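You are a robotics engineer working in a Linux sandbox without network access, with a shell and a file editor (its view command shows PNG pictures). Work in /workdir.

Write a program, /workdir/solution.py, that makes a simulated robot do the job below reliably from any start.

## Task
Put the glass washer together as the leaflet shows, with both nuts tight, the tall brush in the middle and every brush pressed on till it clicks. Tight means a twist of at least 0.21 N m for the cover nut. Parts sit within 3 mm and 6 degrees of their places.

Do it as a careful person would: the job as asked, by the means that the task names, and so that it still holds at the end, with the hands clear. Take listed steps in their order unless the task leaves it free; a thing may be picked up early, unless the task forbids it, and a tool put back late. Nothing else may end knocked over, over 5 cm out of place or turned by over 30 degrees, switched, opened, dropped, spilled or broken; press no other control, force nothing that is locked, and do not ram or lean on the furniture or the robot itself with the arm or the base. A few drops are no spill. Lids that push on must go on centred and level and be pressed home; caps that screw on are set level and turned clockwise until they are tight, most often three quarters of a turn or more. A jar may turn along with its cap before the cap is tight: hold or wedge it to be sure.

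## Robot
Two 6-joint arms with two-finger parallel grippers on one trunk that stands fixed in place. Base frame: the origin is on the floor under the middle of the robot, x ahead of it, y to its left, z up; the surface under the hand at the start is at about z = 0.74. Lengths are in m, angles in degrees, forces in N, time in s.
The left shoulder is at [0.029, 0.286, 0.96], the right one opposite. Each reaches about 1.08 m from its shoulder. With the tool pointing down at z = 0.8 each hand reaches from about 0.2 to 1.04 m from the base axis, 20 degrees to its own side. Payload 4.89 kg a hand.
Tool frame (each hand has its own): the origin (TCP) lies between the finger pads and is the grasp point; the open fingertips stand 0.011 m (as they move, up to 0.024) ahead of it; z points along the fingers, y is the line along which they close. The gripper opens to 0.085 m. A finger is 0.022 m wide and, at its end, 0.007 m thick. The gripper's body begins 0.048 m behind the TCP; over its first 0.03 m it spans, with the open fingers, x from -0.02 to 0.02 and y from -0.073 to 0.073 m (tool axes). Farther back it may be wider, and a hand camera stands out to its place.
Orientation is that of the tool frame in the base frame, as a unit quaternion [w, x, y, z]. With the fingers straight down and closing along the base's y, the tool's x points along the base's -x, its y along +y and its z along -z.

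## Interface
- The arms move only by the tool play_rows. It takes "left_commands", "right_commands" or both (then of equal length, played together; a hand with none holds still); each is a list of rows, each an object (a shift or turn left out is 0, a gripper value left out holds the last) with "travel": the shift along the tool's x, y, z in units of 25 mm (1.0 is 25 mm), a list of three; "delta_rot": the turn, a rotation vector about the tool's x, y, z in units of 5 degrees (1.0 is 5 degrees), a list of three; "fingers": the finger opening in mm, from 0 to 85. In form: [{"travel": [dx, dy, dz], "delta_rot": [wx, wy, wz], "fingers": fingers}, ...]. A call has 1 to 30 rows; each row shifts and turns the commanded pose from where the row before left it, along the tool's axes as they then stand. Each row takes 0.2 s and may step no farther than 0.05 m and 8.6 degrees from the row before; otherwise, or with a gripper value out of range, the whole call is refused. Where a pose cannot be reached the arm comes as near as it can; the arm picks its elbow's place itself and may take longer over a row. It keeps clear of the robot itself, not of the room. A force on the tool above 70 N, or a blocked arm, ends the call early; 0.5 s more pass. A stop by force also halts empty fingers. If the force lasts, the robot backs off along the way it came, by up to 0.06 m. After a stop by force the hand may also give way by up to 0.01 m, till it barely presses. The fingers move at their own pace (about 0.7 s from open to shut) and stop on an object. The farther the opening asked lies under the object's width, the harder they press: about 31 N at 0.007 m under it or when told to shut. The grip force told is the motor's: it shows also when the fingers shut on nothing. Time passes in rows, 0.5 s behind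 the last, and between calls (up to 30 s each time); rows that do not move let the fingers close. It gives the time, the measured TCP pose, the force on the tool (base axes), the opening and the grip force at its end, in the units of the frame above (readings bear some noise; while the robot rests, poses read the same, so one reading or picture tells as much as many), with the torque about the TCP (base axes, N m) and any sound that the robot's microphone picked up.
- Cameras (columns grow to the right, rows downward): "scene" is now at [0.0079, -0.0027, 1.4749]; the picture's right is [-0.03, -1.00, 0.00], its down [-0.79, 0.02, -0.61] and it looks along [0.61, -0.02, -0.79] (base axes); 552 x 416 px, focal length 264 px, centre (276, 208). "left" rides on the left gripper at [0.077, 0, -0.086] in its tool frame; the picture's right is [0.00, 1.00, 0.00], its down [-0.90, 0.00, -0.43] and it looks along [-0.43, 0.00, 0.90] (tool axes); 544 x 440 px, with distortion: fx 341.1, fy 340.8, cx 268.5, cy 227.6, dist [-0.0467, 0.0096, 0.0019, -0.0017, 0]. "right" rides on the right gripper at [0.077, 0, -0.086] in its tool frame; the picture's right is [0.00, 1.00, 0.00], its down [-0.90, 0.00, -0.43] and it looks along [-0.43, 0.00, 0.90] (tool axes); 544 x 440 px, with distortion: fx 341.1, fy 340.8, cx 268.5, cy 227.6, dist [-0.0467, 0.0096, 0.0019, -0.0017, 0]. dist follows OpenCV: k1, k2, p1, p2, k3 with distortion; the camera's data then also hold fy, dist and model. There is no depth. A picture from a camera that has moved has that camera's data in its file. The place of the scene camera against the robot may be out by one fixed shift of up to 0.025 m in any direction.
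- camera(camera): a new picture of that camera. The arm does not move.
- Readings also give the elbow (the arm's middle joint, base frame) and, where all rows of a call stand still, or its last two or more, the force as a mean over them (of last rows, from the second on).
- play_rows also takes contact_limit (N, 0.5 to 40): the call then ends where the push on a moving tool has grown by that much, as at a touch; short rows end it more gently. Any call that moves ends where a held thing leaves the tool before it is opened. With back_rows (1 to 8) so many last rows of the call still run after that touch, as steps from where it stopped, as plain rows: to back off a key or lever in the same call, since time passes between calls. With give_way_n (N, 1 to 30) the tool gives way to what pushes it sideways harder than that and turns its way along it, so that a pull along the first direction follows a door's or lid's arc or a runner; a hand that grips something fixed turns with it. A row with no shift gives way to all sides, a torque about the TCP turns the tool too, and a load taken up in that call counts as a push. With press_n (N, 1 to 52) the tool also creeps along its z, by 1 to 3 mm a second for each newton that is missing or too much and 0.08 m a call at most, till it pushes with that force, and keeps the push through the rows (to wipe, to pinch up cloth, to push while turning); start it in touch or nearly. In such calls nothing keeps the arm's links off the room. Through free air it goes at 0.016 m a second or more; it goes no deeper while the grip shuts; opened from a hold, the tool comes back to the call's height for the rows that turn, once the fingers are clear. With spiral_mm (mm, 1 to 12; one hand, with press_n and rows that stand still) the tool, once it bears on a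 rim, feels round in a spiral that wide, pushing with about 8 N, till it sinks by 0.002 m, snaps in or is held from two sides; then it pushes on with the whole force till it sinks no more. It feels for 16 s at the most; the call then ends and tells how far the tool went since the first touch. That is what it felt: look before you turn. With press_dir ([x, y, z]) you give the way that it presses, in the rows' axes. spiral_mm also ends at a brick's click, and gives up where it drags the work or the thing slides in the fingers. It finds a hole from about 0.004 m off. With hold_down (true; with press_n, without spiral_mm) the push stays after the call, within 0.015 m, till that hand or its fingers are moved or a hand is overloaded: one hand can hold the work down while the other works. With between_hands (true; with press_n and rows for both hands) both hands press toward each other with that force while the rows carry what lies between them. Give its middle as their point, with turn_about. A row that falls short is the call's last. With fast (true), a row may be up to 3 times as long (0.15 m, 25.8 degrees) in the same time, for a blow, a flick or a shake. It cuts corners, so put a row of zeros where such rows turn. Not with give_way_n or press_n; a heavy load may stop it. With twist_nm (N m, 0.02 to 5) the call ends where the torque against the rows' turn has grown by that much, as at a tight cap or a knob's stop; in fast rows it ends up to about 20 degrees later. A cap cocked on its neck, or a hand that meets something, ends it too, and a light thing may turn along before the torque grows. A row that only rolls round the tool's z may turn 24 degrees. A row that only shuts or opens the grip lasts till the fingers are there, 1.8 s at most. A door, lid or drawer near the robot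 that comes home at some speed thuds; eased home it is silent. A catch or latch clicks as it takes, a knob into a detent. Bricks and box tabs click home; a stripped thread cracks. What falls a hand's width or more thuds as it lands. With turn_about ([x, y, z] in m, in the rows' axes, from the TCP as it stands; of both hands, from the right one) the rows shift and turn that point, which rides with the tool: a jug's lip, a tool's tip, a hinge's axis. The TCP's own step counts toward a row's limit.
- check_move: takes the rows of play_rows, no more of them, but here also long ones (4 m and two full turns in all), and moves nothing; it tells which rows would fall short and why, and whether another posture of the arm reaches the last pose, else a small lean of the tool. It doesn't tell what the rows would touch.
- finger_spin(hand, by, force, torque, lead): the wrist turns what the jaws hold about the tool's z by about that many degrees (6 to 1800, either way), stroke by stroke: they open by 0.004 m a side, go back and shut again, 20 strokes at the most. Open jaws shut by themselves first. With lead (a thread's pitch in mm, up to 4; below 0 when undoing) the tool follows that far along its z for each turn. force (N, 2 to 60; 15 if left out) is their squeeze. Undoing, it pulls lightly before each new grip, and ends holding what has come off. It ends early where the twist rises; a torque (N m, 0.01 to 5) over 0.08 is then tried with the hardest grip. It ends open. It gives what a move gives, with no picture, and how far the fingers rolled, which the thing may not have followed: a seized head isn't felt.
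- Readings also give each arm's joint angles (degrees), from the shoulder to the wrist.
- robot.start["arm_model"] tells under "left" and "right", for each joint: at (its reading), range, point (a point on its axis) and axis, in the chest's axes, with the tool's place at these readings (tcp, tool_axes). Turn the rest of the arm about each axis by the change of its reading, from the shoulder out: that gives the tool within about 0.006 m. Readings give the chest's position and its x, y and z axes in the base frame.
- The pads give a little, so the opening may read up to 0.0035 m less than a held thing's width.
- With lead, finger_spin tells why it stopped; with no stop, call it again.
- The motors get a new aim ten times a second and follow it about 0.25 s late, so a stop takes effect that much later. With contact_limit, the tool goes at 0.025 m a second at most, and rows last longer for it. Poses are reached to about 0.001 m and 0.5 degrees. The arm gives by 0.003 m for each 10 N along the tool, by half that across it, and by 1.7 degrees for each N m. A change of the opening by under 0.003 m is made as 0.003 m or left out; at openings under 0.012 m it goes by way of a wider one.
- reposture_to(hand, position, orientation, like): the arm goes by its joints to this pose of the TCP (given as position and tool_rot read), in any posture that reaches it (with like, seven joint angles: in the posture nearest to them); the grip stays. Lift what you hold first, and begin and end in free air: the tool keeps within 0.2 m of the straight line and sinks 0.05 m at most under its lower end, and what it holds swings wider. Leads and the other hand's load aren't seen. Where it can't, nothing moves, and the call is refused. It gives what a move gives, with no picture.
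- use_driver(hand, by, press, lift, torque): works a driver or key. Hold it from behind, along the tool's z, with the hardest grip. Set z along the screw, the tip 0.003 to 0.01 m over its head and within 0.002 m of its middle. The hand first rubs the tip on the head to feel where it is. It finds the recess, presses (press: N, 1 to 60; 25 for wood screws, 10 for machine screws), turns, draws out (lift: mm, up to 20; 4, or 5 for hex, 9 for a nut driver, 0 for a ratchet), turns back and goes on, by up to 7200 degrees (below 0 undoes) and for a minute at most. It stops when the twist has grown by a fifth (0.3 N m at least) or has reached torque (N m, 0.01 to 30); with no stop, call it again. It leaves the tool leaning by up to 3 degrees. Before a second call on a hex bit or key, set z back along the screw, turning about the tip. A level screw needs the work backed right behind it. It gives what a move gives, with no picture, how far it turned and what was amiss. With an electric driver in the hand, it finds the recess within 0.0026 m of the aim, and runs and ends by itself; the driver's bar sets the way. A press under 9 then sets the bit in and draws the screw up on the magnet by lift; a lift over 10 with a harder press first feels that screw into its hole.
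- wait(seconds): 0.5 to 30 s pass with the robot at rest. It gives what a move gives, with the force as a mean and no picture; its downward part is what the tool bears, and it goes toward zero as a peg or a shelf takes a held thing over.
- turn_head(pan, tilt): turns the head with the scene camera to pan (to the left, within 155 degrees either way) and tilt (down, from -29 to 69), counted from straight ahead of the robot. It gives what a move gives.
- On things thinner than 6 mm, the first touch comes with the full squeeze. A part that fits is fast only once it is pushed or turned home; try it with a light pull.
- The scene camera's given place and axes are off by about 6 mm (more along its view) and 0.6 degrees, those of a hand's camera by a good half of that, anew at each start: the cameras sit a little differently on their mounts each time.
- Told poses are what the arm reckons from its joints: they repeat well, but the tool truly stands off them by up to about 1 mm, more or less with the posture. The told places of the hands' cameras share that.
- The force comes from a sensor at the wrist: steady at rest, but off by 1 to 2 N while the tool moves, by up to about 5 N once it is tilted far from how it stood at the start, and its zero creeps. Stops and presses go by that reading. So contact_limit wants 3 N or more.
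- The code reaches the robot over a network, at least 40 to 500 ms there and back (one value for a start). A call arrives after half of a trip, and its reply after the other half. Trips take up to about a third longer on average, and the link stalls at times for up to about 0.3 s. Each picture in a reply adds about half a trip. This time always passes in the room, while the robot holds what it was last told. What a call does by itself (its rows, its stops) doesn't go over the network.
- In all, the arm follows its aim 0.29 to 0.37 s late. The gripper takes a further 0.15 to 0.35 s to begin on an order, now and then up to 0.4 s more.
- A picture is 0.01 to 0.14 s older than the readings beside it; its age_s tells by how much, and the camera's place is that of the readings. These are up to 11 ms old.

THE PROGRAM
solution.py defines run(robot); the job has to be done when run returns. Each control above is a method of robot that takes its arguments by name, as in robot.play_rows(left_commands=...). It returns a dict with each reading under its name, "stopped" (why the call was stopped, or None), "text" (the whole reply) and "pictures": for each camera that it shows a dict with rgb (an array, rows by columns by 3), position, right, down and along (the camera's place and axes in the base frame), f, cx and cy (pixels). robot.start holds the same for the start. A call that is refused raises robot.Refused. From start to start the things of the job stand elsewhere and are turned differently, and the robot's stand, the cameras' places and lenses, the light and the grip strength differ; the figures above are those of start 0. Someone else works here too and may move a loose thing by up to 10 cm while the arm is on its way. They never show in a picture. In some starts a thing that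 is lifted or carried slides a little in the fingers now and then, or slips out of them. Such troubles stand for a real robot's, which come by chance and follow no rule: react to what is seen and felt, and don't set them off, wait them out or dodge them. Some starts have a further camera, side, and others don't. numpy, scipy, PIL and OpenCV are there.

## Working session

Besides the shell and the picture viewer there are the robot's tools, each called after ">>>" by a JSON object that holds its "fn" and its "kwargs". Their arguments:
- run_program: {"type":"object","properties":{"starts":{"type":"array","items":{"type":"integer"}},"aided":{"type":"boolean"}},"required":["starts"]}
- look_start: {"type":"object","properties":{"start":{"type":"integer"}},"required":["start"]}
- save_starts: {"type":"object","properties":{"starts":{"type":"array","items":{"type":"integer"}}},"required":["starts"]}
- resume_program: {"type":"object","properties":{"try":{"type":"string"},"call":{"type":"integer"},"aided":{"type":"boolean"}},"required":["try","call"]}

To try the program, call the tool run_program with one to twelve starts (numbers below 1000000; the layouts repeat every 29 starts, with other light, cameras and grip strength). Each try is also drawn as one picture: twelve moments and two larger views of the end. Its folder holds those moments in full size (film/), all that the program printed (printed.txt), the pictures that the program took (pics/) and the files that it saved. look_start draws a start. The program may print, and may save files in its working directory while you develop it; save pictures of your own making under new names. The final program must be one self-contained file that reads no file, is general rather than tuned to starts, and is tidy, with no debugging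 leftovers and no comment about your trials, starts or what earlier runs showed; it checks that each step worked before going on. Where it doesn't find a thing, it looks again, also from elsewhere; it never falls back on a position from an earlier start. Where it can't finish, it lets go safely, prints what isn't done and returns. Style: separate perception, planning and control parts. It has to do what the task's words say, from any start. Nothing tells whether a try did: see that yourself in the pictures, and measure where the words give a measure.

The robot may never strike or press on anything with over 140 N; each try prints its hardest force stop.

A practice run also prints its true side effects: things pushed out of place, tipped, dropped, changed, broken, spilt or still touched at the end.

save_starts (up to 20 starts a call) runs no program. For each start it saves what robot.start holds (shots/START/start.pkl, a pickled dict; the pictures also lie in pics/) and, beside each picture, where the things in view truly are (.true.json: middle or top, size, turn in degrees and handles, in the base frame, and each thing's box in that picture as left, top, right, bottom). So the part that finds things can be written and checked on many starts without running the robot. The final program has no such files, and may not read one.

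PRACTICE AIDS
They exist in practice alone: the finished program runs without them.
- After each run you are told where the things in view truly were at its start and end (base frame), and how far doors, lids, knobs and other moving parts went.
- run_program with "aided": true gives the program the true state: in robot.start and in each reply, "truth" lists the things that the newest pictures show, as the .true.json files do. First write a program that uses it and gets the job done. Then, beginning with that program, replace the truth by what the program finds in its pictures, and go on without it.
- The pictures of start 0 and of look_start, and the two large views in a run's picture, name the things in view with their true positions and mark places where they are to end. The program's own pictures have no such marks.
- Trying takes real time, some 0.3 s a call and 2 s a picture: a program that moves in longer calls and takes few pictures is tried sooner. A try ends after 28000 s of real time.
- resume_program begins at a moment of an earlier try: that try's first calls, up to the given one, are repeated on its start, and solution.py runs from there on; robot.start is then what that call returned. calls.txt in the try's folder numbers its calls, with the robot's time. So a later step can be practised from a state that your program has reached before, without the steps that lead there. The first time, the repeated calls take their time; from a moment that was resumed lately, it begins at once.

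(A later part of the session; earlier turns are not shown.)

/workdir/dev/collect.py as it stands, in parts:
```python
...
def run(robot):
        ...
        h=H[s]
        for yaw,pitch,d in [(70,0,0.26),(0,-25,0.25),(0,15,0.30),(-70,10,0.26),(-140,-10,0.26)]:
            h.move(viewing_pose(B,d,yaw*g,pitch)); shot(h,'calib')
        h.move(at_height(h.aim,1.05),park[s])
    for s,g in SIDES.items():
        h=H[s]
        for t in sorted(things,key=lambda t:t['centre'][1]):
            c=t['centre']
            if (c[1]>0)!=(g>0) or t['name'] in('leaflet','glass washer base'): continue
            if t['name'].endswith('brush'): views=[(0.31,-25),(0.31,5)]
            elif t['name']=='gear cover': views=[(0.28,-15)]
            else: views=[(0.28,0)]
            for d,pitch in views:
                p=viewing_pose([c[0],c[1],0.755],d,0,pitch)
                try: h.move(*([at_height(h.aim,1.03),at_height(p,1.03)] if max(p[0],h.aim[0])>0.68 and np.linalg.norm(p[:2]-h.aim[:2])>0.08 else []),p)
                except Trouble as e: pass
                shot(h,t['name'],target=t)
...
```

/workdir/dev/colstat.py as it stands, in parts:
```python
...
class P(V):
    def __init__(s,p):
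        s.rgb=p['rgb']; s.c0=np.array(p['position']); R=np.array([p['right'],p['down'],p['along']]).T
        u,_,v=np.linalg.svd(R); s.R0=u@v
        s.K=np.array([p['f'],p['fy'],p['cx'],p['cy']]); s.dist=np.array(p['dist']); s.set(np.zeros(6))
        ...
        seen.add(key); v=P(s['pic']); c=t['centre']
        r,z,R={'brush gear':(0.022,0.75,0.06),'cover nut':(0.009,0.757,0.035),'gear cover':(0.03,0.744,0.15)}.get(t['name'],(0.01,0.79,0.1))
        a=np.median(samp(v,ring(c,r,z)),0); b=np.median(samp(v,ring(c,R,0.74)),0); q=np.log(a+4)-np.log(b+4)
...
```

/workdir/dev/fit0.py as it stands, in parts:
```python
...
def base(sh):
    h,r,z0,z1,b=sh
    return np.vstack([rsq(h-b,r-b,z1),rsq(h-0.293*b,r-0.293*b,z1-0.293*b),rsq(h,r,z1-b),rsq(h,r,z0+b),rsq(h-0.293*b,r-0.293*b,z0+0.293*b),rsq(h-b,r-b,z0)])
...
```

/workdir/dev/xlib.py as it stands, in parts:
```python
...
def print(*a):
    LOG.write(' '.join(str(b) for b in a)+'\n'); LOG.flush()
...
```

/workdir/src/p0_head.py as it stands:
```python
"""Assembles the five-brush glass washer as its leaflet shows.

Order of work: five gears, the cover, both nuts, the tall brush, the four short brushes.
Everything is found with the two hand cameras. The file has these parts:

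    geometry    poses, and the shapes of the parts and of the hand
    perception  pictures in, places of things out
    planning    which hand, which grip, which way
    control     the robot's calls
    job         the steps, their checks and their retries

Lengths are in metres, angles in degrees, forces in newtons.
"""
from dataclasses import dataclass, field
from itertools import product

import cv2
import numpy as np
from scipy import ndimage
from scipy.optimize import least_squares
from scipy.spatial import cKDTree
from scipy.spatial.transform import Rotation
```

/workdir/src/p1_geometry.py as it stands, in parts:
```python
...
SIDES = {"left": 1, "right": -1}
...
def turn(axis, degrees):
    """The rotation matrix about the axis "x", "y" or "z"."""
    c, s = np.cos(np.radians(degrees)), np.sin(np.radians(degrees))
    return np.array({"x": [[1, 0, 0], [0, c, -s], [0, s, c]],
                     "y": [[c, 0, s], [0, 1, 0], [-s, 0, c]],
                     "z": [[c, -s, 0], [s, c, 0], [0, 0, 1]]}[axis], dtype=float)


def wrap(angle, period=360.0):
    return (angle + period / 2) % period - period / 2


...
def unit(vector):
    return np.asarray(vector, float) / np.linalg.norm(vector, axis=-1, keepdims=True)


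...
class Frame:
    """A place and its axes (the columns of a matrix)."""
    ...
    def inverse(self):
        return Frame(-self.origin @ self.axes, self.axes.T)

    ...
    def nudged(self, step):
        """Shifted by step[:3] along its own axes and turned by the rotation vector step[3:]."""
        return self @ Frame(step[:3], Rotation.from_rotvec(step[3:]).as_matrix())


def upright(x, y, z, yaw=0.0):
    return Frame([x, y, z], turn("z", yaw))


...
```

View /tmp/s.png

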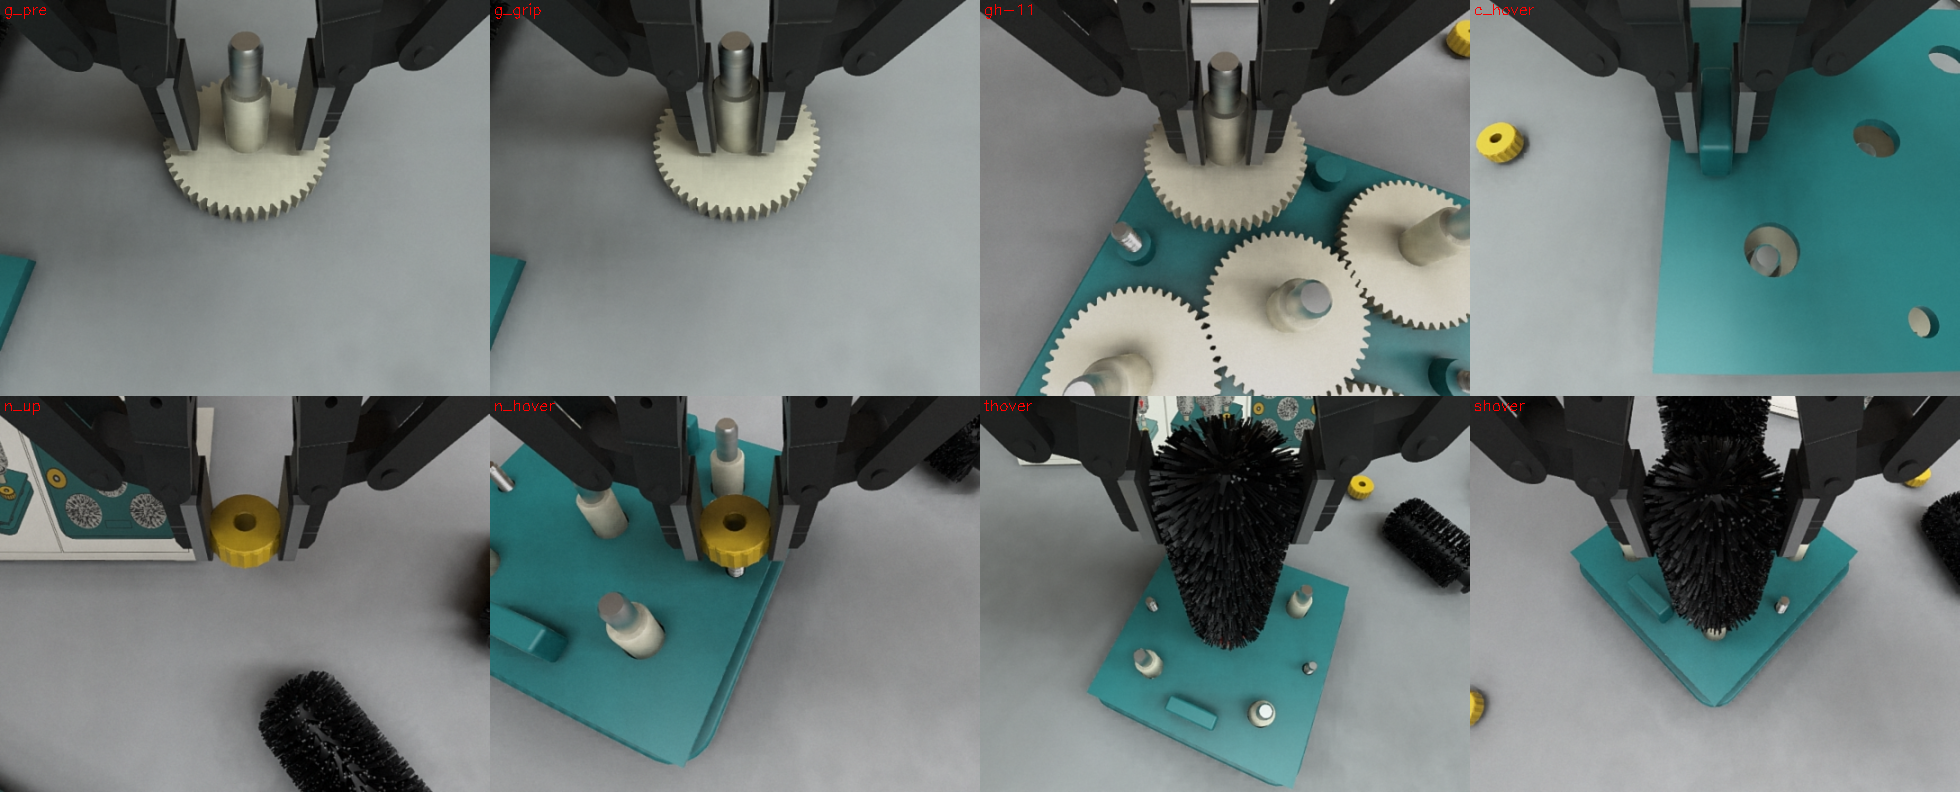

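```bash
cd /workdir && cat > src/p1b_shapes.py <<'E'


# --------------------------------------------------------------------------------------
# Shapes. A part's frame has its origin under its middle and z pointing up through it.
# --------------------------------------------------------------------------------------

def circle(radius, z=0.0, centre=(0.0, 0.0), count=32):
    angles = np.linspace(0, 2 * np.pi, count, endpoint=False)
    return np.c_[centre[0] + radius * np.cos(angles), centre[1] + radius * np.sin(angles),
                 np.full(count, z)]


def revolved(*profile, centre=(0.0, 0.0)):
    """A convex solid from (radius, z) pairs."""
    return np.vstack([circle(radius, z, centre) for radius, z in profile])


def box(xs, ys, zs):
    return np.array(list(product(xs, ys, zs)), float)


def rounded_slab(half_width, radius, bottom, top, bevel):
    inner = half_width - radius
    ring = revolved((radius - bevel, bottom), (radius, bottom + bevel),
                    (radius, top - bevel), (radius - bevel, top))
    return ring + np.c_[np.where(ring[:, :2] >= 0, inner, -inner), np.zeros(len(ring))]


def surface_points(solids, spacing=0.004):
    """Points spread evenly over the surfaces of convex solids."""
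    points = []
    for solid in solids:
        for a, b, c in solid[ConvexHull(solid, qhull_options="QJ").simplices]:
            longest = np.linalg.norm([b - a, c - a, c - b], axis=1).max()
            u, v = np.meshgrid(*2 * [np.linspace(0, 1, int(longest / spacing) + 2)])
            keep = u + v <= 1 + 1e-9
            points.append(a + np.outer(u[keep], b - a) + np.outer(v[keep], c - a))
    points = np.vstack(points)
    return points[np.unique(np.round(points / spacing), axis=0, return_index=True)[1]]


@dataclass(eq=False)
class Shape:
    name: str
    paint: str
    solids: list                # convex pieces that make up the whole of it
    faces: list                 # convex pieces whose outline shows in its paint
    rough: float = 0.0          # how ragged that outline is
    holes: tuple = ()           # (x, y, radius), through the first solid

    @cached_property
    def points(self):
        return surface_points(self.solids)

    @cached_property
    def height(self):
        return max(solid[:, 2].max() for solid in self.solids)


@dataclass(eq=False)
class Thing:
    shape: Shape
    frame: Frame
    score: float = 0.0          # the share of its outline that the pictures bear out
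    seen: float = 0.0           # how much outline they show, in whole outlines

    @property
    def middle(self):
        return self.frame([0, 0, self.shape.height / 2])

    @property
    def points(self):
        return self.frame(self.shape.points)

    @property
    def solids(self):
        return [self.frame(solid) for solid in self.shape.solids]


TABLE = 0.74
PINS = [(0.0, 0.0), *product((-0.0496, 0.0496), repeat=2)]
STUDS = [(-0.075, 0.0), (0.075, 0.0)]
BRUSH_RADIUS = 0.026


def base_shape():
    body = rounded_slab(0.095, 0.020, 0.006, 0.020, 0.0015)
    studs = [revolved((0.004, 0.020), (0.004, 0.053), centre=stud) for stud in STUDS]
    return Shape("base", "teal", [body, *studs], [body])


def gear_shape():
    solids = [revolved((0.0365, 0), (0.0365, 0.010)), revolved((0.009, 0.010), (0.009, 0.040)),
              revolved((0.0055, 0.040), (0.0055, 0.058))]
    return Shape("gear", "cream", solids, [circle(0.035, 0.010, count=48)], rough=0.002)


def cover_shape():
    plate = box((-0.09, 0.09), (-0.09, 0.09), (0, 0.004))
    ribs = [box((-0.02, 0.02), (y - 0.006, y + 0.006), (0.004, 0.026)) for y in (-0.07, 0.07)]
    holes = [(*pin, 0.01025) for pin in PINS] + [(*stud, 0.005) for stud in STUDS]
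    return Shape("cover", "teal", [plate, *ribs], [plate], holes=tuple(holes))


def nut_shape():
    body = revolved((0.0142, 0.004), (0.0142, 0.016), (0.0132, 0.017))
    return Shape("nut", "yellow", [body, revolved((0.009, 0), (0.009, 0.004))], [body], rough=0.0004)


def brush_shape(name, length):
    bristles = revolved((0.0255, 0.016), (0.0265, 0.020), (0.0265, length - 0.020),
                        (0.023, length - 0.008), (0.013, length))
    hub = [revolved((0.018, 0), (0.018, 0.004)), revolved((0.012, 0.004), (0.012, 0.016))]
    return Shape(name, "black", [bristles, *hub], [bristles, *hub], rough=0.0012)


def leaflet_shape():
    sheet = np.array([[x, y, z] for y in (-0.21, 0.21) for x, z in ((0, 0), (0.135, 0.265))])
    stand = np.vstack([sheet, [[0.193, -0.21, 0], [0.193, 0.21, 0]]])
    return Shape("leaflet", "cream", [stand], [sheet])


BASE, GEAR, COVER, NUT, LEAFLET = base_shape(), gear_shape(), cover_shape(), nut_shape(), leaflet_shape()
TALL_BRUSH, SHORT_BRUSH = brush_shape("tall brush", 0.155), brush_shape("short brush", 0.115)
BRUSHES = (TALL_BRUSH, SHORT_BRUSH)
KIT = {LEAFLET: 1, BASE: 1, COVER: 1, GEAR: 5, NUT: 2, TALL_BRUSH: 1, SHORT_BRUSH: 4}


def fingertip(gap):
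    """How far the fingertips stand ahead of the tool's origin."""
    return 0.024 - 0.013 * ((gap - 0.010) / 0.075) ** 2


def finger_solids(gap):
    inner, tip = gap / 2, fingertip(gap)
    pad = [(inner, tip), (inner + 0.008, tip), (inner + 0.015, tip - 0.022),
           (inner + 0.017, tip - 0.042), (inner, tip - 0.042)]
    links = [(inner, tip - 0.040), (inner + 0.030, tip - 0.043), (inner + 0.034, tip - 0.052),
             (0.071, -0.075), (0.071, -0.095), (0.010, -0.095)]
    return [np.array([[x, side * y, z] for y, z in section for x in (-half, half)])
            for side in (-1, 1) for section, half in ((pad, 0.011), (links, 0.015))]


PALM = box((-0.02, 0.02), (-0.04, 0.04), (-0.048, -0.115))
WRIST = [revolved((0.025, -0.08), (0.04, -0.11), (0.045, -0.30)),
         box((0.0, 0.105), (-0.024, 0.024), (-0.086, -0.14)),
         box((-0.066, 0.0), (-0.024, 0.024), (-0.091, -0.14))]


@cache
def hand_points(gap):
    return np.vstack([surface_points(finger_solids(gap)), surface_points([PALM, *WRIST], 0.010)])
E
cat > src/p2_perception.py <<'E'


# ======================================================================================
# Perception
# ======================================================================================

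# For each paint: the mix of red, green and blue in which it stands out, and the least
# step in that mix, as a share of the brightness, that counts as its edge.
PAINTS = {"teal": ((-1.0, 0.5, 0.5), 0.12), "cream": ((1.0, 0.3, -0.3), 0.06),
          "yellow": ((0.5, 0.5, -1.0), 0.20), "black": ((0.0, -0.5, -0.5), 0.25)}
EDGE_STEP = 0.0046      # outlines are sampled at the pitch of the gears' teeth


def told_camera(picture):
    u, _, vt = np.linalg.svd(np.array([picture["right"], picture["down"], picture["along"]]).T)
    return Frame(picture["position"], u @ vt)


class Mount:
    """What is learnt about one hand camera: how it sits on the hand, and its colour cast."""

    def __init__(self, picture, tool):
        self.on_tool = tool.inverse @ told_camera(picture)
        self.error = np.zeros(6)
        self.white = np.ones(3)

    def balance(self, views):
        """Takes the commonest near-grey colour in the views, the table's, for grey."""
        pixels = np.vstack([cv2.blur(v.rgb, (5, 5))[~v.hidden][::7] for v in views]).astype(float)
        pixels = pixels[(pixels.min(axis=1) > 70) & (pixels.max(axis=1) < 245)]
        tints = np.log(pixels / pixels[:, 1:2])
        grey = np.zeros(3)
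        for width in (0.3, 0.12, 0.06):
            near = np.abs(tints - grey).max(axis=1) < width
            grey = np.median(tints[near], axis=0) if near.any() else grey
        self.white = np.exp(grey)


@dataclass
class Edges:
    """Points on a thing's outline, in its frame, and where a picture shows them."""
    points: np.ndarray
    normals: np.ndarray
    pixels: np.ndarray
    slack: np.ndarray           # in pixels: how closely the two can be expected to agree
    found: np.ndarray
    seen: float


class View:
    """One picture from a hand camera."""

    def __init__(self, picture, mount, gap):
        self.rgb, self.mount, self.gap = np.asarray(picture["rgb"]), mount, gap
        self.told = told_camera(picture)
        self.focal = np.array([picture["f"], picture["fy"]])
        self.centre = np.array([picture["cx"], picture["cy"]])
        self.distortion = picture["dist"]

    @property
    def camera(self):
        return self.told.nudged(self.mount.error)

    @property
    def tool(self):
        return self.told @ self.mount.on_tool.inverse

    def project(self, points, camera=None):
        """Pixels and depths."""
        local = (camera or self.camera).inverse(points)
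        depth = np.maximum(local[..., 2], 0.01)
        x, y = np.clip(np.moveaxis(local[..., :2], -1, 0) / depth, -3, 3)
        k1, k2, p1, p2, k3 = self.distortion
        r2 = np.minimum(x * x + y * y, 2.0)
        gain = 1 + r2 * (k1 + r2 * (k2 + r2 * k3))
        bent = np.stack([x * gain + 2 * p1 * x * y + p2 * (r2 + 2 * x * x),
                         y * gain + 2 * p2 * x * y + p1 * (r2 + 2 * y * y)], axis=-1)
        return bent * self.focal + self.centre, depth

    def silhouette(self, solids, margin=0):
        mask = np.zeros(self.rgb.shape[:2], np.uint8)
        camera = self.camera
        for solid in solids:
            pixels, depth = self.project(solid, camera)
            if depth.max() > 0.01:
                hull = cv2.convexHull(np.round(pixels).astype(np.int32))
                cv2.fillConvexPoly(mask, hull, 1)
                cv2.polylines(mask, [hull], True, 1, 2 * margin + 1)
        return mask > 0

    @cached_property
    def hidden(self):
        """Where the fingers are in the picture."""
        return self.silhouette([self.tool(solid) for solid in [*finger_solids(self.gap), PALM]], 5)

    @staticmethod
    def sample(image, pixels, outside=0):
        maps = np.ascontiguousarray(pixels, np.float32).reshape(len(pixels), -1, 2)
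        values = cv2.remap(image.astype(np.float32, copy=False), maps, None, cv2.INTER_LINEAR,
                           borderValue=(outside,) * 4)
        return values.reshape(pixels.shape[:-1] + image.shape[2:])

    @cached_property
    def colours(self):
        return (self.rgb / self.mount.white).astype(np.float32)

    @cached_property
    def painted(self):
        """For each paint, the pixels that have it."""
        red, green, blue = np.moveaxis(cv2.GaussianBlur(self.colours, (0, 0), 1.0) + 4, -1, 0)
        grey = (np.abs(red / green - 1) < 0.06) & (np.abs(blue / green - 1) < 0.06)
        table = self._level(green, grey & ~self.hidden & (green > 0.35 * np.percentile(green, 75)))
        warmth = 1 - 2 * blue / (red + green)
        return {"teal": (red < 0.76 * green) & (green > 0.25 * table),
                "yellow": (warmth > 0.45) & (green - blue > 0.35 * table),
                "black": green + blue < 0.9 * table,
                "cream": (red / table + 2 * warmth > 1.27) & (warmth < 0.3) & (red > table),
                "red": (red > 1.8 * green) & (red > 0.35 * table)}

    @staticmethod
    def _level(brightness, chosen):
        """The brightness of the chosen pixels, spread smoothly over the whole picture."""
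        def spread(values, width):
            coarse = cv2.resize(values.astype(np.float32), None, fx=1 / 8, fy=1 / 8,
                                interpolation=cv2.INTER_AREA)
            return cv2.GaussianBlur(coarse, (0, 0), width) + 0.02 * cv2.GaussianBlur(coarse, (0, 0), 4 * width)
        level = (spread(brightness * chosen, 3) + 1e-6 * np.median(brightness)) / (spread(chosen, 3) + 1e-6)
        return cv2.resize(level, brightness.shape[::-1])

    def _loops(self, thing):
        """The thing's outlines as closed lines in its frame; 1 for an outer one, -1 for a hole."""
        eye = thing.frame.inverse(self.camera.origin)
        for face in thing.shape.faces:
            local = (self.camera.inverse @ thing.frame)(face)
            flat = (1000 * local[:, :2] / np.maximum(local[:, 2:], 0.01)).astype(np.float32)
            yield face[cv2.convexHull(flat, returnPoints=False).ravel()], 1, face
        for x, y, radius in thing.shape.holes:
            rim = circle(radius, centre=(x, y))
            wall_hidden = np.sum((rim - [x, y, 0])[:, :2] * (eye - rim)[:, :2], axis=1) > 0
            rim[wall_hidden, 2] = thing.shape.solids[0][:, 2].max()
            yield rim, -1, thing.shape.faces[0]

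    def _outline(self, thing, covered):
        """The outline points that can show, the outward normals there, and their share of all."""
        points, normals, spans, total = [], [], [], 0
        for loop, sign, face in self._loops(thing):
            loop = np.vstack([loop, loop[:1]])
            pixels, depth = self.project(thing.frame(loop))
            lengths = np.linalg.norm(np.diff(pixels, axis=0), axis=1) * depth[1:] / self.focal[0]
            along = np.r_[0, np.cumsum(lengths)]
            marks = np.linspace(0, along[-1], 2 * int(np.clip(along[-1] / EDGE_STEP, 16, 200)) + 1)
            samples = np.stack([np.interp(marks, along, loop[:, k]) for k in range(3)], axis=1)
            shown = self.project(thing.frame(samples))[0]
            span = np.diff(shown[::2], axis=0)
            normal = unit(span[:, ::-1] * [1, -1] + 1e-9)
            normal *= sign * np.sign(np.sum(normal * (shown[1::2] - shown.mean(axis=0))))
            others = [thing.frame(other) for other in thing.shape.faces if other is not face]
            probes = shown[1::2, None] + normal[:, None] * np.array([[-2.0], [3.0]])
            free = self.sample(covered | self.silhouette(others), probes, outside=1).max(axis=1) == 0
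            points.append(samples[1::2][free]), normals.append(normal[free]), spans.append(span[free])
            total += len(free)
        points = np.vstack(points)
        return points, np.vstack(normals), np.vstack(spans), len(points) / total

    def edges(self, thing, reach, covered):
        """Looks for the thing's edges within that reach of where they are expected."""
        points, normals, spans, seen = self._outline(thing, covered)
        if len(points) < 3:
            return None
        pixels, depth = self.project(thing.frame(points))
        scale = self.focal[0] / np.median(depth)
        blur = np.hypot(0.8, thing.shape.rough * scale)
        reach = max(reach * scale, 2.0)
        offsets = np.arange(-np.ceil(reach + 3 * blur), np.ceil(reach + 3 * blur) + 0.1, 0.5)
        grid = (pixels[:, None, None] + normals[:, None, None] * offsets[:, None, None]
                + spans[:, None, None] * np.linspace(-0.4, 0.4, 5)[:, None])
        colours = self.sample(self.colours, np.clip(grid, 0, np.array(self.rgb.shape[1::-1]) - 1)).mean(axis=2)
        mix, least = PAINTS[thing.shape.paint]
        drop = -ndimage.gaussian_filter1d(colours @ mix, 2 * blur, order=1, mode="nearest") * 5 * blur
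        blocked = ndimage.maximum_filter1d(self.sample(covered, grid[:, :, 2], outside=1), 5) > 0
        peaks = (drop == ndimage.maximum_filter1d(drop, 3)) & ~blocked & (np.abs(offsets) <= reach)
        best = np.argmax(peaks * drop * np.exp(-0.5 * (offsets / reach) ** 2), axis=1).clip(1, len(offsets) - 2)
        rows = np.arange(len(best))
        before, top, after = (drop[rows, best + k] for k in (-1, 0, 1))
        shift = offsets[best] + 0.25 * (after - before) / np.maximum(2 * top - before - after, 1e-6)
        brightness = ndimage.maximum_filter1d(colours[..., 1], int(8 * blur))[rows, best]
        found = peaks[rows, best] & (top > least * (brightness + 10))
        slack = np.full(len(points), np.hypot(0.5, 0.35 * thing.shape.rough * scale))
        return Edges(points, normals, pixels + normals * (shift * found)[:, None], slack, found, seen)


def misfit(view, edges, frame, camera=None):
    """How far the outline lies from the edges in the picture, in units of their slack."""
    pixels = view.project(frame(edges.points), camera)[0]
    return (np.sum((pixels - edges.pixels) * edges.normals, axis=1) / edges.slack)[edges.found]


def robust_step(residuals, start, spread, tolerance):
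    """Parameters that make the residuals small, each held toward 0 within its spread."""
    spread = np.asarray(spread, float)
    free = np.flatnonzero(spread)
    here = residuals(start)
    slopes = np.stack([(residuals(start + 1e-5 * np.eye(len(start))[k]) - here) / 1e-5 * spread[k]
                       for k in free], axis=1)
    step = np.zeros(len(free))
    for width in tolerance * np.array([4, 3, 2, 1.5, 1, 1]):
        weighted = slopes.T / (1 + ((here + slopes @ step) / width) ** 2)
        step = -np.linalg.solve(weighted @ slopes + np.eye(len(free)), weighted @ here + start[free] / spread[free])
    result = start.copy()
    result[free] += step * spread[free]
    return result


ON_TABLE = (0.02, 0.02, 0, 0, 0, 0.2)       # how a thing may move: shifts, then turns in radians


def fit(guess, views, others=(), spread=ON_TABLE, about=None, reach=0.012):
    """The thing moved, in the axes of the frame `about`, till its outline matches the views."""
    about = about or Frame(guess.middle)
    relative = about.inverse @ guess.frame
    solids = [solid for other in others for solid in other.solids]
    covered = [view.hidden | view.silhouette(solids, 1) for view in views]
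    change, thing = np.zeros(6), Thing(guess.shape, guess.frame)
    for span in (reach, reach / 2, reach / 4, 0.002):
        looks = [(view, view.edges(thing, max(span, 0.002), mask)) for view, mask in zip(views, covered)]
        looks = [(view, edges) for view, edges in looks if edges is not None]
        if sum(edges.found.sum() for _, edges in looks) < 6:
            return Thing(guess.shape, guess.frame, 0.0, sum(edges.seen for _, edges in looks))

        def residuals(trial):
            return np.concatenate([misfit(view, edges, about.nudged(trial) @ relative) for view, edges in looks])
        change = robust_step(residuals, change, spread, max(1.0, span / 0.003))
        thing.frame = about.nudged(change) @ relative
    slack = 2.5 if all(view.mount.error.any() for view in views) else 6.0
    thing.score = np.sum(np.abs(residuals(change)) < slack) / sum(len(edges.points) for _, edges in looks)
    thing.seen = sum(edges.seen for _, edges in looks)
    return thing


def calibrate(mount, base, views):
    """Finds how the camera sits on its hand, and the base, from views of the base all round."""
    spread = [0.02, 0.02, 0, 0, 0, 0.1, 0.004, 0.004, 0.004, 0.01, 0.01, 0.01]
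    change = np.r_[np.zeros(6), mount.error]
    for reach in (0.012, 0.006, 0.003, 0.002, 0.002):
        thing = Thing(BASE, base.frame.nudged(change[:6]))
        looks = [(view, view.edges(thing, reach, view.hidden)) for view in views]

        def residuals(trial):
            return np.concatenate([misfit(view, edges, base.frame.nudged(trial[:6]), view.told.nudged(trial[6:]))
                                   for view, edges in looks if edges is not None])
        change = robust_step(residuals, change, spread, max(1.0, reach / 0.003))
        mount.error = change[6:]
    return fit(Thing(BASE, base.frame.nudged(change[:6])), views, reach=0.002)
E
python - <<'E'
import re
s=open('/workdir/src/p0_head.py').read()
s=s.replace("from itertools import product","from functools import cache, cached_property\nfrom itertools import product").replace("from scipy.optimize import least_squares\n","").replace("from scipy.spatial import cKDTree","from scipy.spatial import ConvexHull, cKDTree")
open('/workdir/src/p0_head.py','w').write(s)
E
cat > dev/lib.py <<'E'
import pickle,glob,sys,time,os
for _f in sorted(glob.glob('/workdir/src/p*.py'), key=lambda f: f.replace('p1b','p1z')):
    exec(compile(open(_f).read(),_f,'exec'))
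np.set_printoptions(suppress=True, precision=4, linewidth=170)
NAMES={'glass washer base':BASE,'brush gear':GEAR,'gear cover':COVER,'tall brush':TALL_BRUSH,'short brush':SHORT_BRUSH,'cover nut':NUT,'leaflet':LEAFLET}
def rtool(r,side):
    w,x,y,z=r[f'{side}_tool_rot']; return Frame(r[f'{side}_position'],Rotation.from_quat([x,y,z,w]).as_matrix())
def true_thing(t):
    sh=NAMES[t['name']]; c=t['centre']
    if sh in BRUSHES and c[2]<0.775:
        R=turn('z',t['yaw'])@turn('y',90); return Thing(sh,Frame(np.array([c[0],c[1],0.766])-R[:,2]*sh.height/2,R))
    if sh is LEAFLET:
        f=upright(c[0],c[1],TABLE,t['yaw']+90); return Thing(sh,f.nudged([-0.0965,0,0,0,0,0]))
    return Thing(sh,upright(c[0],c[1],TABLE,t['yaw']))
def load(f):
    d=pickle.load(open(f,'rb')); st=d['start']
    M={s:Mount(st['pictures'][s],rtool(st,s)) for s in SIDES}
    for s in d['shots']: s['view']=View(s['pic'],M[s['side']],s['gap'])
    for s in SIDES: M[s].balance([x['view'] for x in d['shots'] if x['side']==s and x['tag']=='survey'])
    d['M']=M; d['true']=[true_thing(t) for t in d['things']]; return d
def overlay(v,things=(),sc=1,reach=0.003,mask=True,others=()):
    im=cv2.resize(v.rgb[...,::-1],None,fx=sc,fy=sc,interpolation=cv2.INTER_CUBIC)
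    P=lambda p:tuple(np.round((p+0.5)*sc-0.5).astype(int))
    if mask:
        cs,_=cv2.findContours(cv2.resize(v.hidden.astype(np.uint8),None,fx=sc,fy=sc),cv2.RETR_LIST,cv2.CHAIN_APPROX_SIMPLE); cv2.drawContours(im,cs,-1,(255,0,255),1)
    for t in things:
        e=v.edges(t,reach,v.hidden|v.silhouette([s for o in others for s in o.solids],1))
        if e is None: continue
        px=v.project(t.frame(e.points))[0]
        for p,q,f in zip(px,e.pixels,e.found):
            cv2.circle(im,P(p),1,(0,0,255),-1)
            if f: cv2.circle(im,P(q),0 if sc<2 else 1,(0,255,0),-1)
    return im
def sheet(ims,cols,out='/tmp/s.png',sc=1,rot=True):
    ims=[cv2.resize(i[::-1,::-1] if rot else i,None,fx=sc,fy=sc,interpolation=cv2.INTER_AREA) for i in ims]
    ims=[cv2.resize(i,ims[0].shape[1::-1]) for i in ims]
    while len(ims)%cols: ims.append(np.zeros_like(ims[0]))
    cv2.imwrite(out,np.vstack([np.hstack(ims[k:k+cols]) for k in range(0,len(ims),cols)]))
def crop(v,im,t,size,sc):
    c=v.project(t.middle)[0]*sc; return cv2.getRectSubPix(im,(size,size),(float(c[0]),float(c[1])))
E
cat > dev/t_cal.py <<'E'
exec(open('/workdir/dev/lib.py').read())
for f in sorted(glob.glob('runs/012*/data.pkl')):
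    d=load(f); B=[t for t in d['true'] if t.shape is BASE][0]
    for s in SIDES:
        vs=[x['view'] for x in d['shots'] if x['side']==s and x['tag']=='calib']
        t0=time.time(); b=calibrate(d['M'][s],B,vs); dt=time.time()-t0
        per=[fit(b,[v],reach=0.003) for v in vs]
        print(f[9:16],s[0],'%.2fs'%dt,'off',((b.frame.origin-B.frame.origin)[:2]*1000).round(1),'%.2f'%wrap(b.frame.yaw-B.frame.yaw),'sc %.2f'%b.score,'err',(d['M'][s].error[:3]*1000).round(1),np.degrees(d['M'][s].error[3:]).round(2),'per',[round(float(np.linalg.norm(p.frame.origin-b.frame.origin))*1000,2) for p in per],d['M'][s].white.round(2))
E
python dev/t_cal.py
```

```text
start12 l 0.14s off [-1.4 -0.1] -0.70 sc 0.94 err [ 1.3 -2.  -1.4] [0.29 0.23 0.09] per [0.05, 0.04, 0.31, 0.07, 0.05] [1.09 1.   0.96]
start12 r 0.15s off [-1.7  0.3] -0.16 sc 0.96 err [-1.4 -0.9 -0.5] [-0.48  0.17 -0.18] per [0.18, 0.16, 0.37, 0.52, 0.32] [1.03 1.   0.98]
start15 l 0.14s off [0.  0.7] 0.10 sc 0.95 err [ 0.3  2.5 -2.1] [ 0.01  0.26 -0.05] per [0.17, 0.48, 0.22, 0.05, 0.08] [1.02 1.   0.97]
start15 r 0.13s off [0.3 0.2] 0.07 sc 0.97 err [ 3.4 -3.8  9. ] [-0.03 -0.09  0.04] per [0.11, 0.06, 0.24, 0.13, 0.13] [1.04 1.   0.97]
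start26 l 0.12s off [ 0.4 -0.1] -1.06 sc 0.93 err [ 2.6 -0.4 -2.6] [-0.43 -0.3  -0.03] per [0.2, 0.21, 0.53, 1.05, 0.14] [0.98 1.   1.06]
start26 r 0.13s off [0.  0.1] -0.41 sc 0.96 err [-3.8 -1.3  5.3] [-0.36  0.31  0.05] per [0.49, 0.12, 0.26, 0.31, 0.7] [1.02 1.   1.01]
start34 l 0.13s off [-0.2  0. ] 0.25 sc 0.94 err [-0.2 -1.2  1.9] [ 0.07  0.48 -0.19] per [0.17, 0.56, 0.83, 0.06, 0.06] [1.02 1.   0.98]
start34 r 0.14s off [-1.2  0.3] -0.33 sc 0.98 err [-2.7 -1.3 -4.4] [ 0.22 -0.25  0.25] per [0.04, 0.21, 0.17, 0.19, 0.08] [1.04 1.   0.99]
start4/ l 0.14s off [1.  0.9] -0.66 sc 0.93 err [0.3 2.2 0.9] [-0.21  0.02  0.06] per [0.19, 0.09, 0.24, 0.15, 0.11] [0.98 1.   0.99]
start4/ r 0.14s off [ 0.3 -0.7] -0.25 sc 0.97 err [-4.3  0.6  3. ] [ 0.18  0.18 -0.13] per [0.07, 0.13, 0.12, 0.15, 0.09] [0.99 1.   0.99]
start9/ l 0.14s off [-0.2  0.4] 0.37 sc 0.94 err [-2.8 -2.8  0.3] [-0.25  0.28  0.1 ] per [0.22, 0.23, 0.13, 0.2, 0.05] [1.06 1.   0.96]
start9/ r 0.14s off [-0.  -0.4] 0.35 sc 0.97 err [ 1.6  0.7 -6.7] [-0.28  0.03 -0.27] per [0.11, 0.12, 0.24, 0.18, 0.08] [1.05 1.   0.96]
```

```bash
cd /workdir && cat > dev/t_cal2.py <<'E'
exec(open('/workdir/dev/lib.py').read())
ims=[]
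for f,s,ks in (('runs/012_start26/data.pkl','left',(2,3)),('runs/012_start34/data.pkl','left',(1,2)),('runs/012_start26/data.pkl','right',(0,4))):
    d=load(f); B=[t for t in d['true'] if t.shape is BASE][0]
    vs=[x['view'] for x in d['shots'] if x['side']==s and x['tag']=='calib']
    b=calibrate(d['M'][s],B,vs)
    for k in ks: ims.append(overlay(vs[k],[b],sc=2)); print([x['pic'].get('age_s') for x in d['shots'] if x['view'] is vs[k]])
sheet(ims,3,sc=0.6)
E
python dev/t_cal2.py
```

```text
[0.104]
[0.089]
[0.09]
[0.088]
[0.11]
[0.089]
```

View /tmp/s.png

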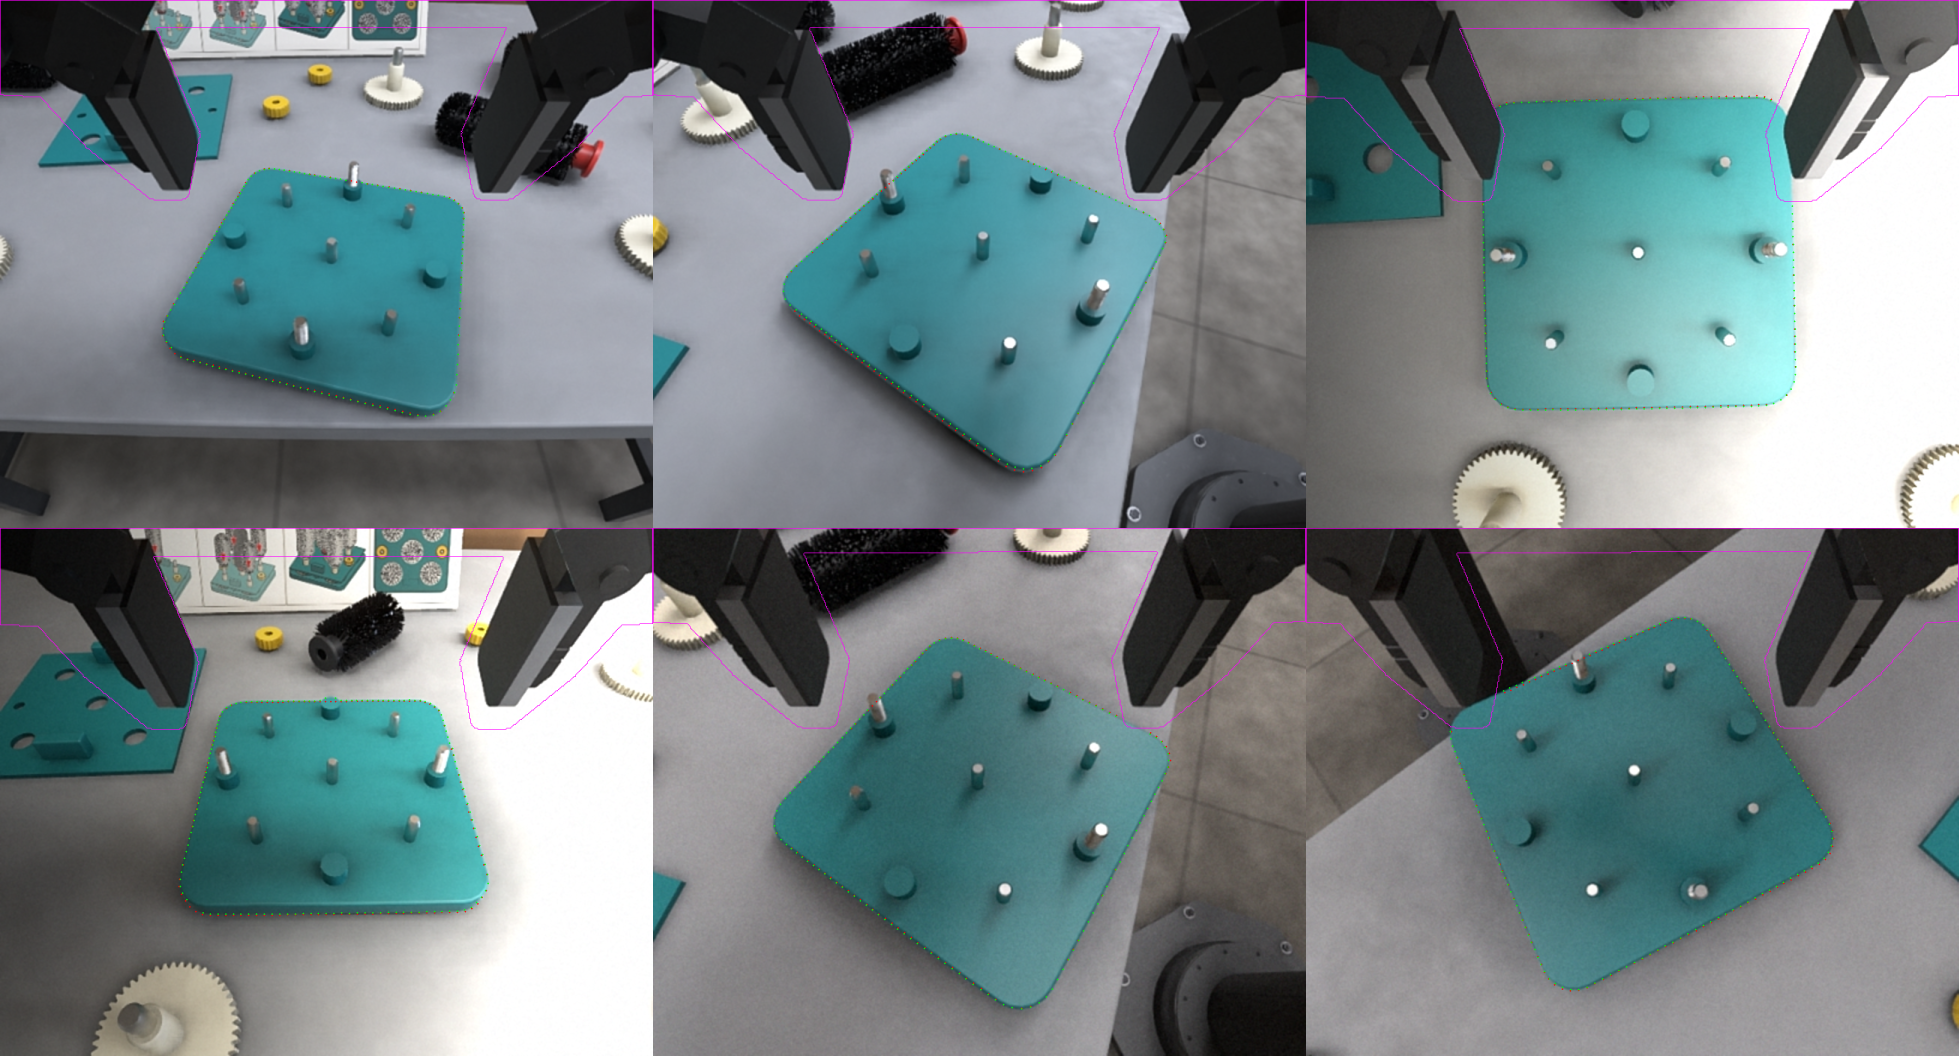

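```bash
cd /workdir && cat > dev/t_cal3.py <<'E'
exec(open('/workdir/dev/lib.py').read())
D=[load(f) for f in sorted(glob.glob('runs/012*/data.pkl'))]
for args in [(0.095,0.02,0.006,0.020,0.0015),(0.095,0.02,0.007,0.020,0.0015),(0.095,0.02,0.008,0.020,0.0015),(0.095,0.02,0.006,0.020,0.003),(0.095,0.02,0.007,0.020,0.0025),(0.095,0.02,0.007,0.021,0.0025),(0.095,0.02,0.008,0.019,0.0015),(0.095,0.018,0.007,0.020,0.0015),(0.095,0.022,0.007,0.020,0.0015)]:
    BASE.faces[0]=rounded_slab(*args); R=[];P=[];Z=[]
    for d in D:
        B=[t for t in d['true'] if t.shape is BASE][0]
        for s in SIDES:
            vs=[x['view'] for x in d['shots'] if x['side']==s and x['tag']=='calib']
            d['M'][s].error=np.zeros(6); b=calibrate(d['M'][s],B,vs); Z.append(d['M'][s].error)
            P+=[np.linalg.norm(fit(b,[v],reach=0.003).frame.origin-b.frame.origin)*1000 for v in vs]
            R+=[np.abs(misfit(v,v.edges(b,0.002,v.hidden),b.frame)) for v in vs]
    R=np.concatenate(R); print(args,'med %.3f mean %.3f'%(np.median(R),np.minimum(R,3).mean()),'per %.3f max %.2f'%(np.mean(P),max(P)),(np.mean(Z,0)[:3]*1000).round(1))
E
python dev/t_cal3.py
```

```text
(0.095, 0.02, 0.006, 0.02, 0.0015) med 0.394 mean 0.544 per 0.217 max 1.05 [-0.5 -0.6  0.2]
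(0.095, 0.02, 0.007, 0.02, 0.0015) med 0.397 mean 0.562 per 0.234 max 0.88 [-0.5 -0.3  0.3]
(0.095, 0.02, 0.008, 0.02, 0.0015) med 0.415 mean 0.611 per 0.405 max 2.47 [-0.5 -0.1  0.3]
(0.095, 0.02, 0.006, 0.02, 0.003) med 0.518 mean 0.703 per 0.348 max 1.10 [-0.5 -0.1  1.7]
(0.095, 0.02, 0.007, 0.02, 0.0025) med 0.482 mean 0.666 per 0.328 max 1.24 [-0.5  0.   1.2]
(0.095, 0.02, 0.007, 0.021, 0.0025) med 0.424 mean 0.621 per 0.448 max 2.46 [-0.5 -0.3  0.3]
(0.095, 0.02, 0.008, 0.019, 0.0015) med 0.480 mean 0.666 per 0.342 max 1.33 [-0.5  0.3  1.2]
(0.095, 0.018, 0.007, 0.02, 0.0015) med 0.426 mean 0.715 per 0.239 max 0.91 [-0.4 -0.4  0.2]
(0.095, 0.022, 0.007, 0.02, 0.0015) med 0.386 mean 0.543 per 0.227 max 0.97 [-0.6 -0.3  0.6]
```

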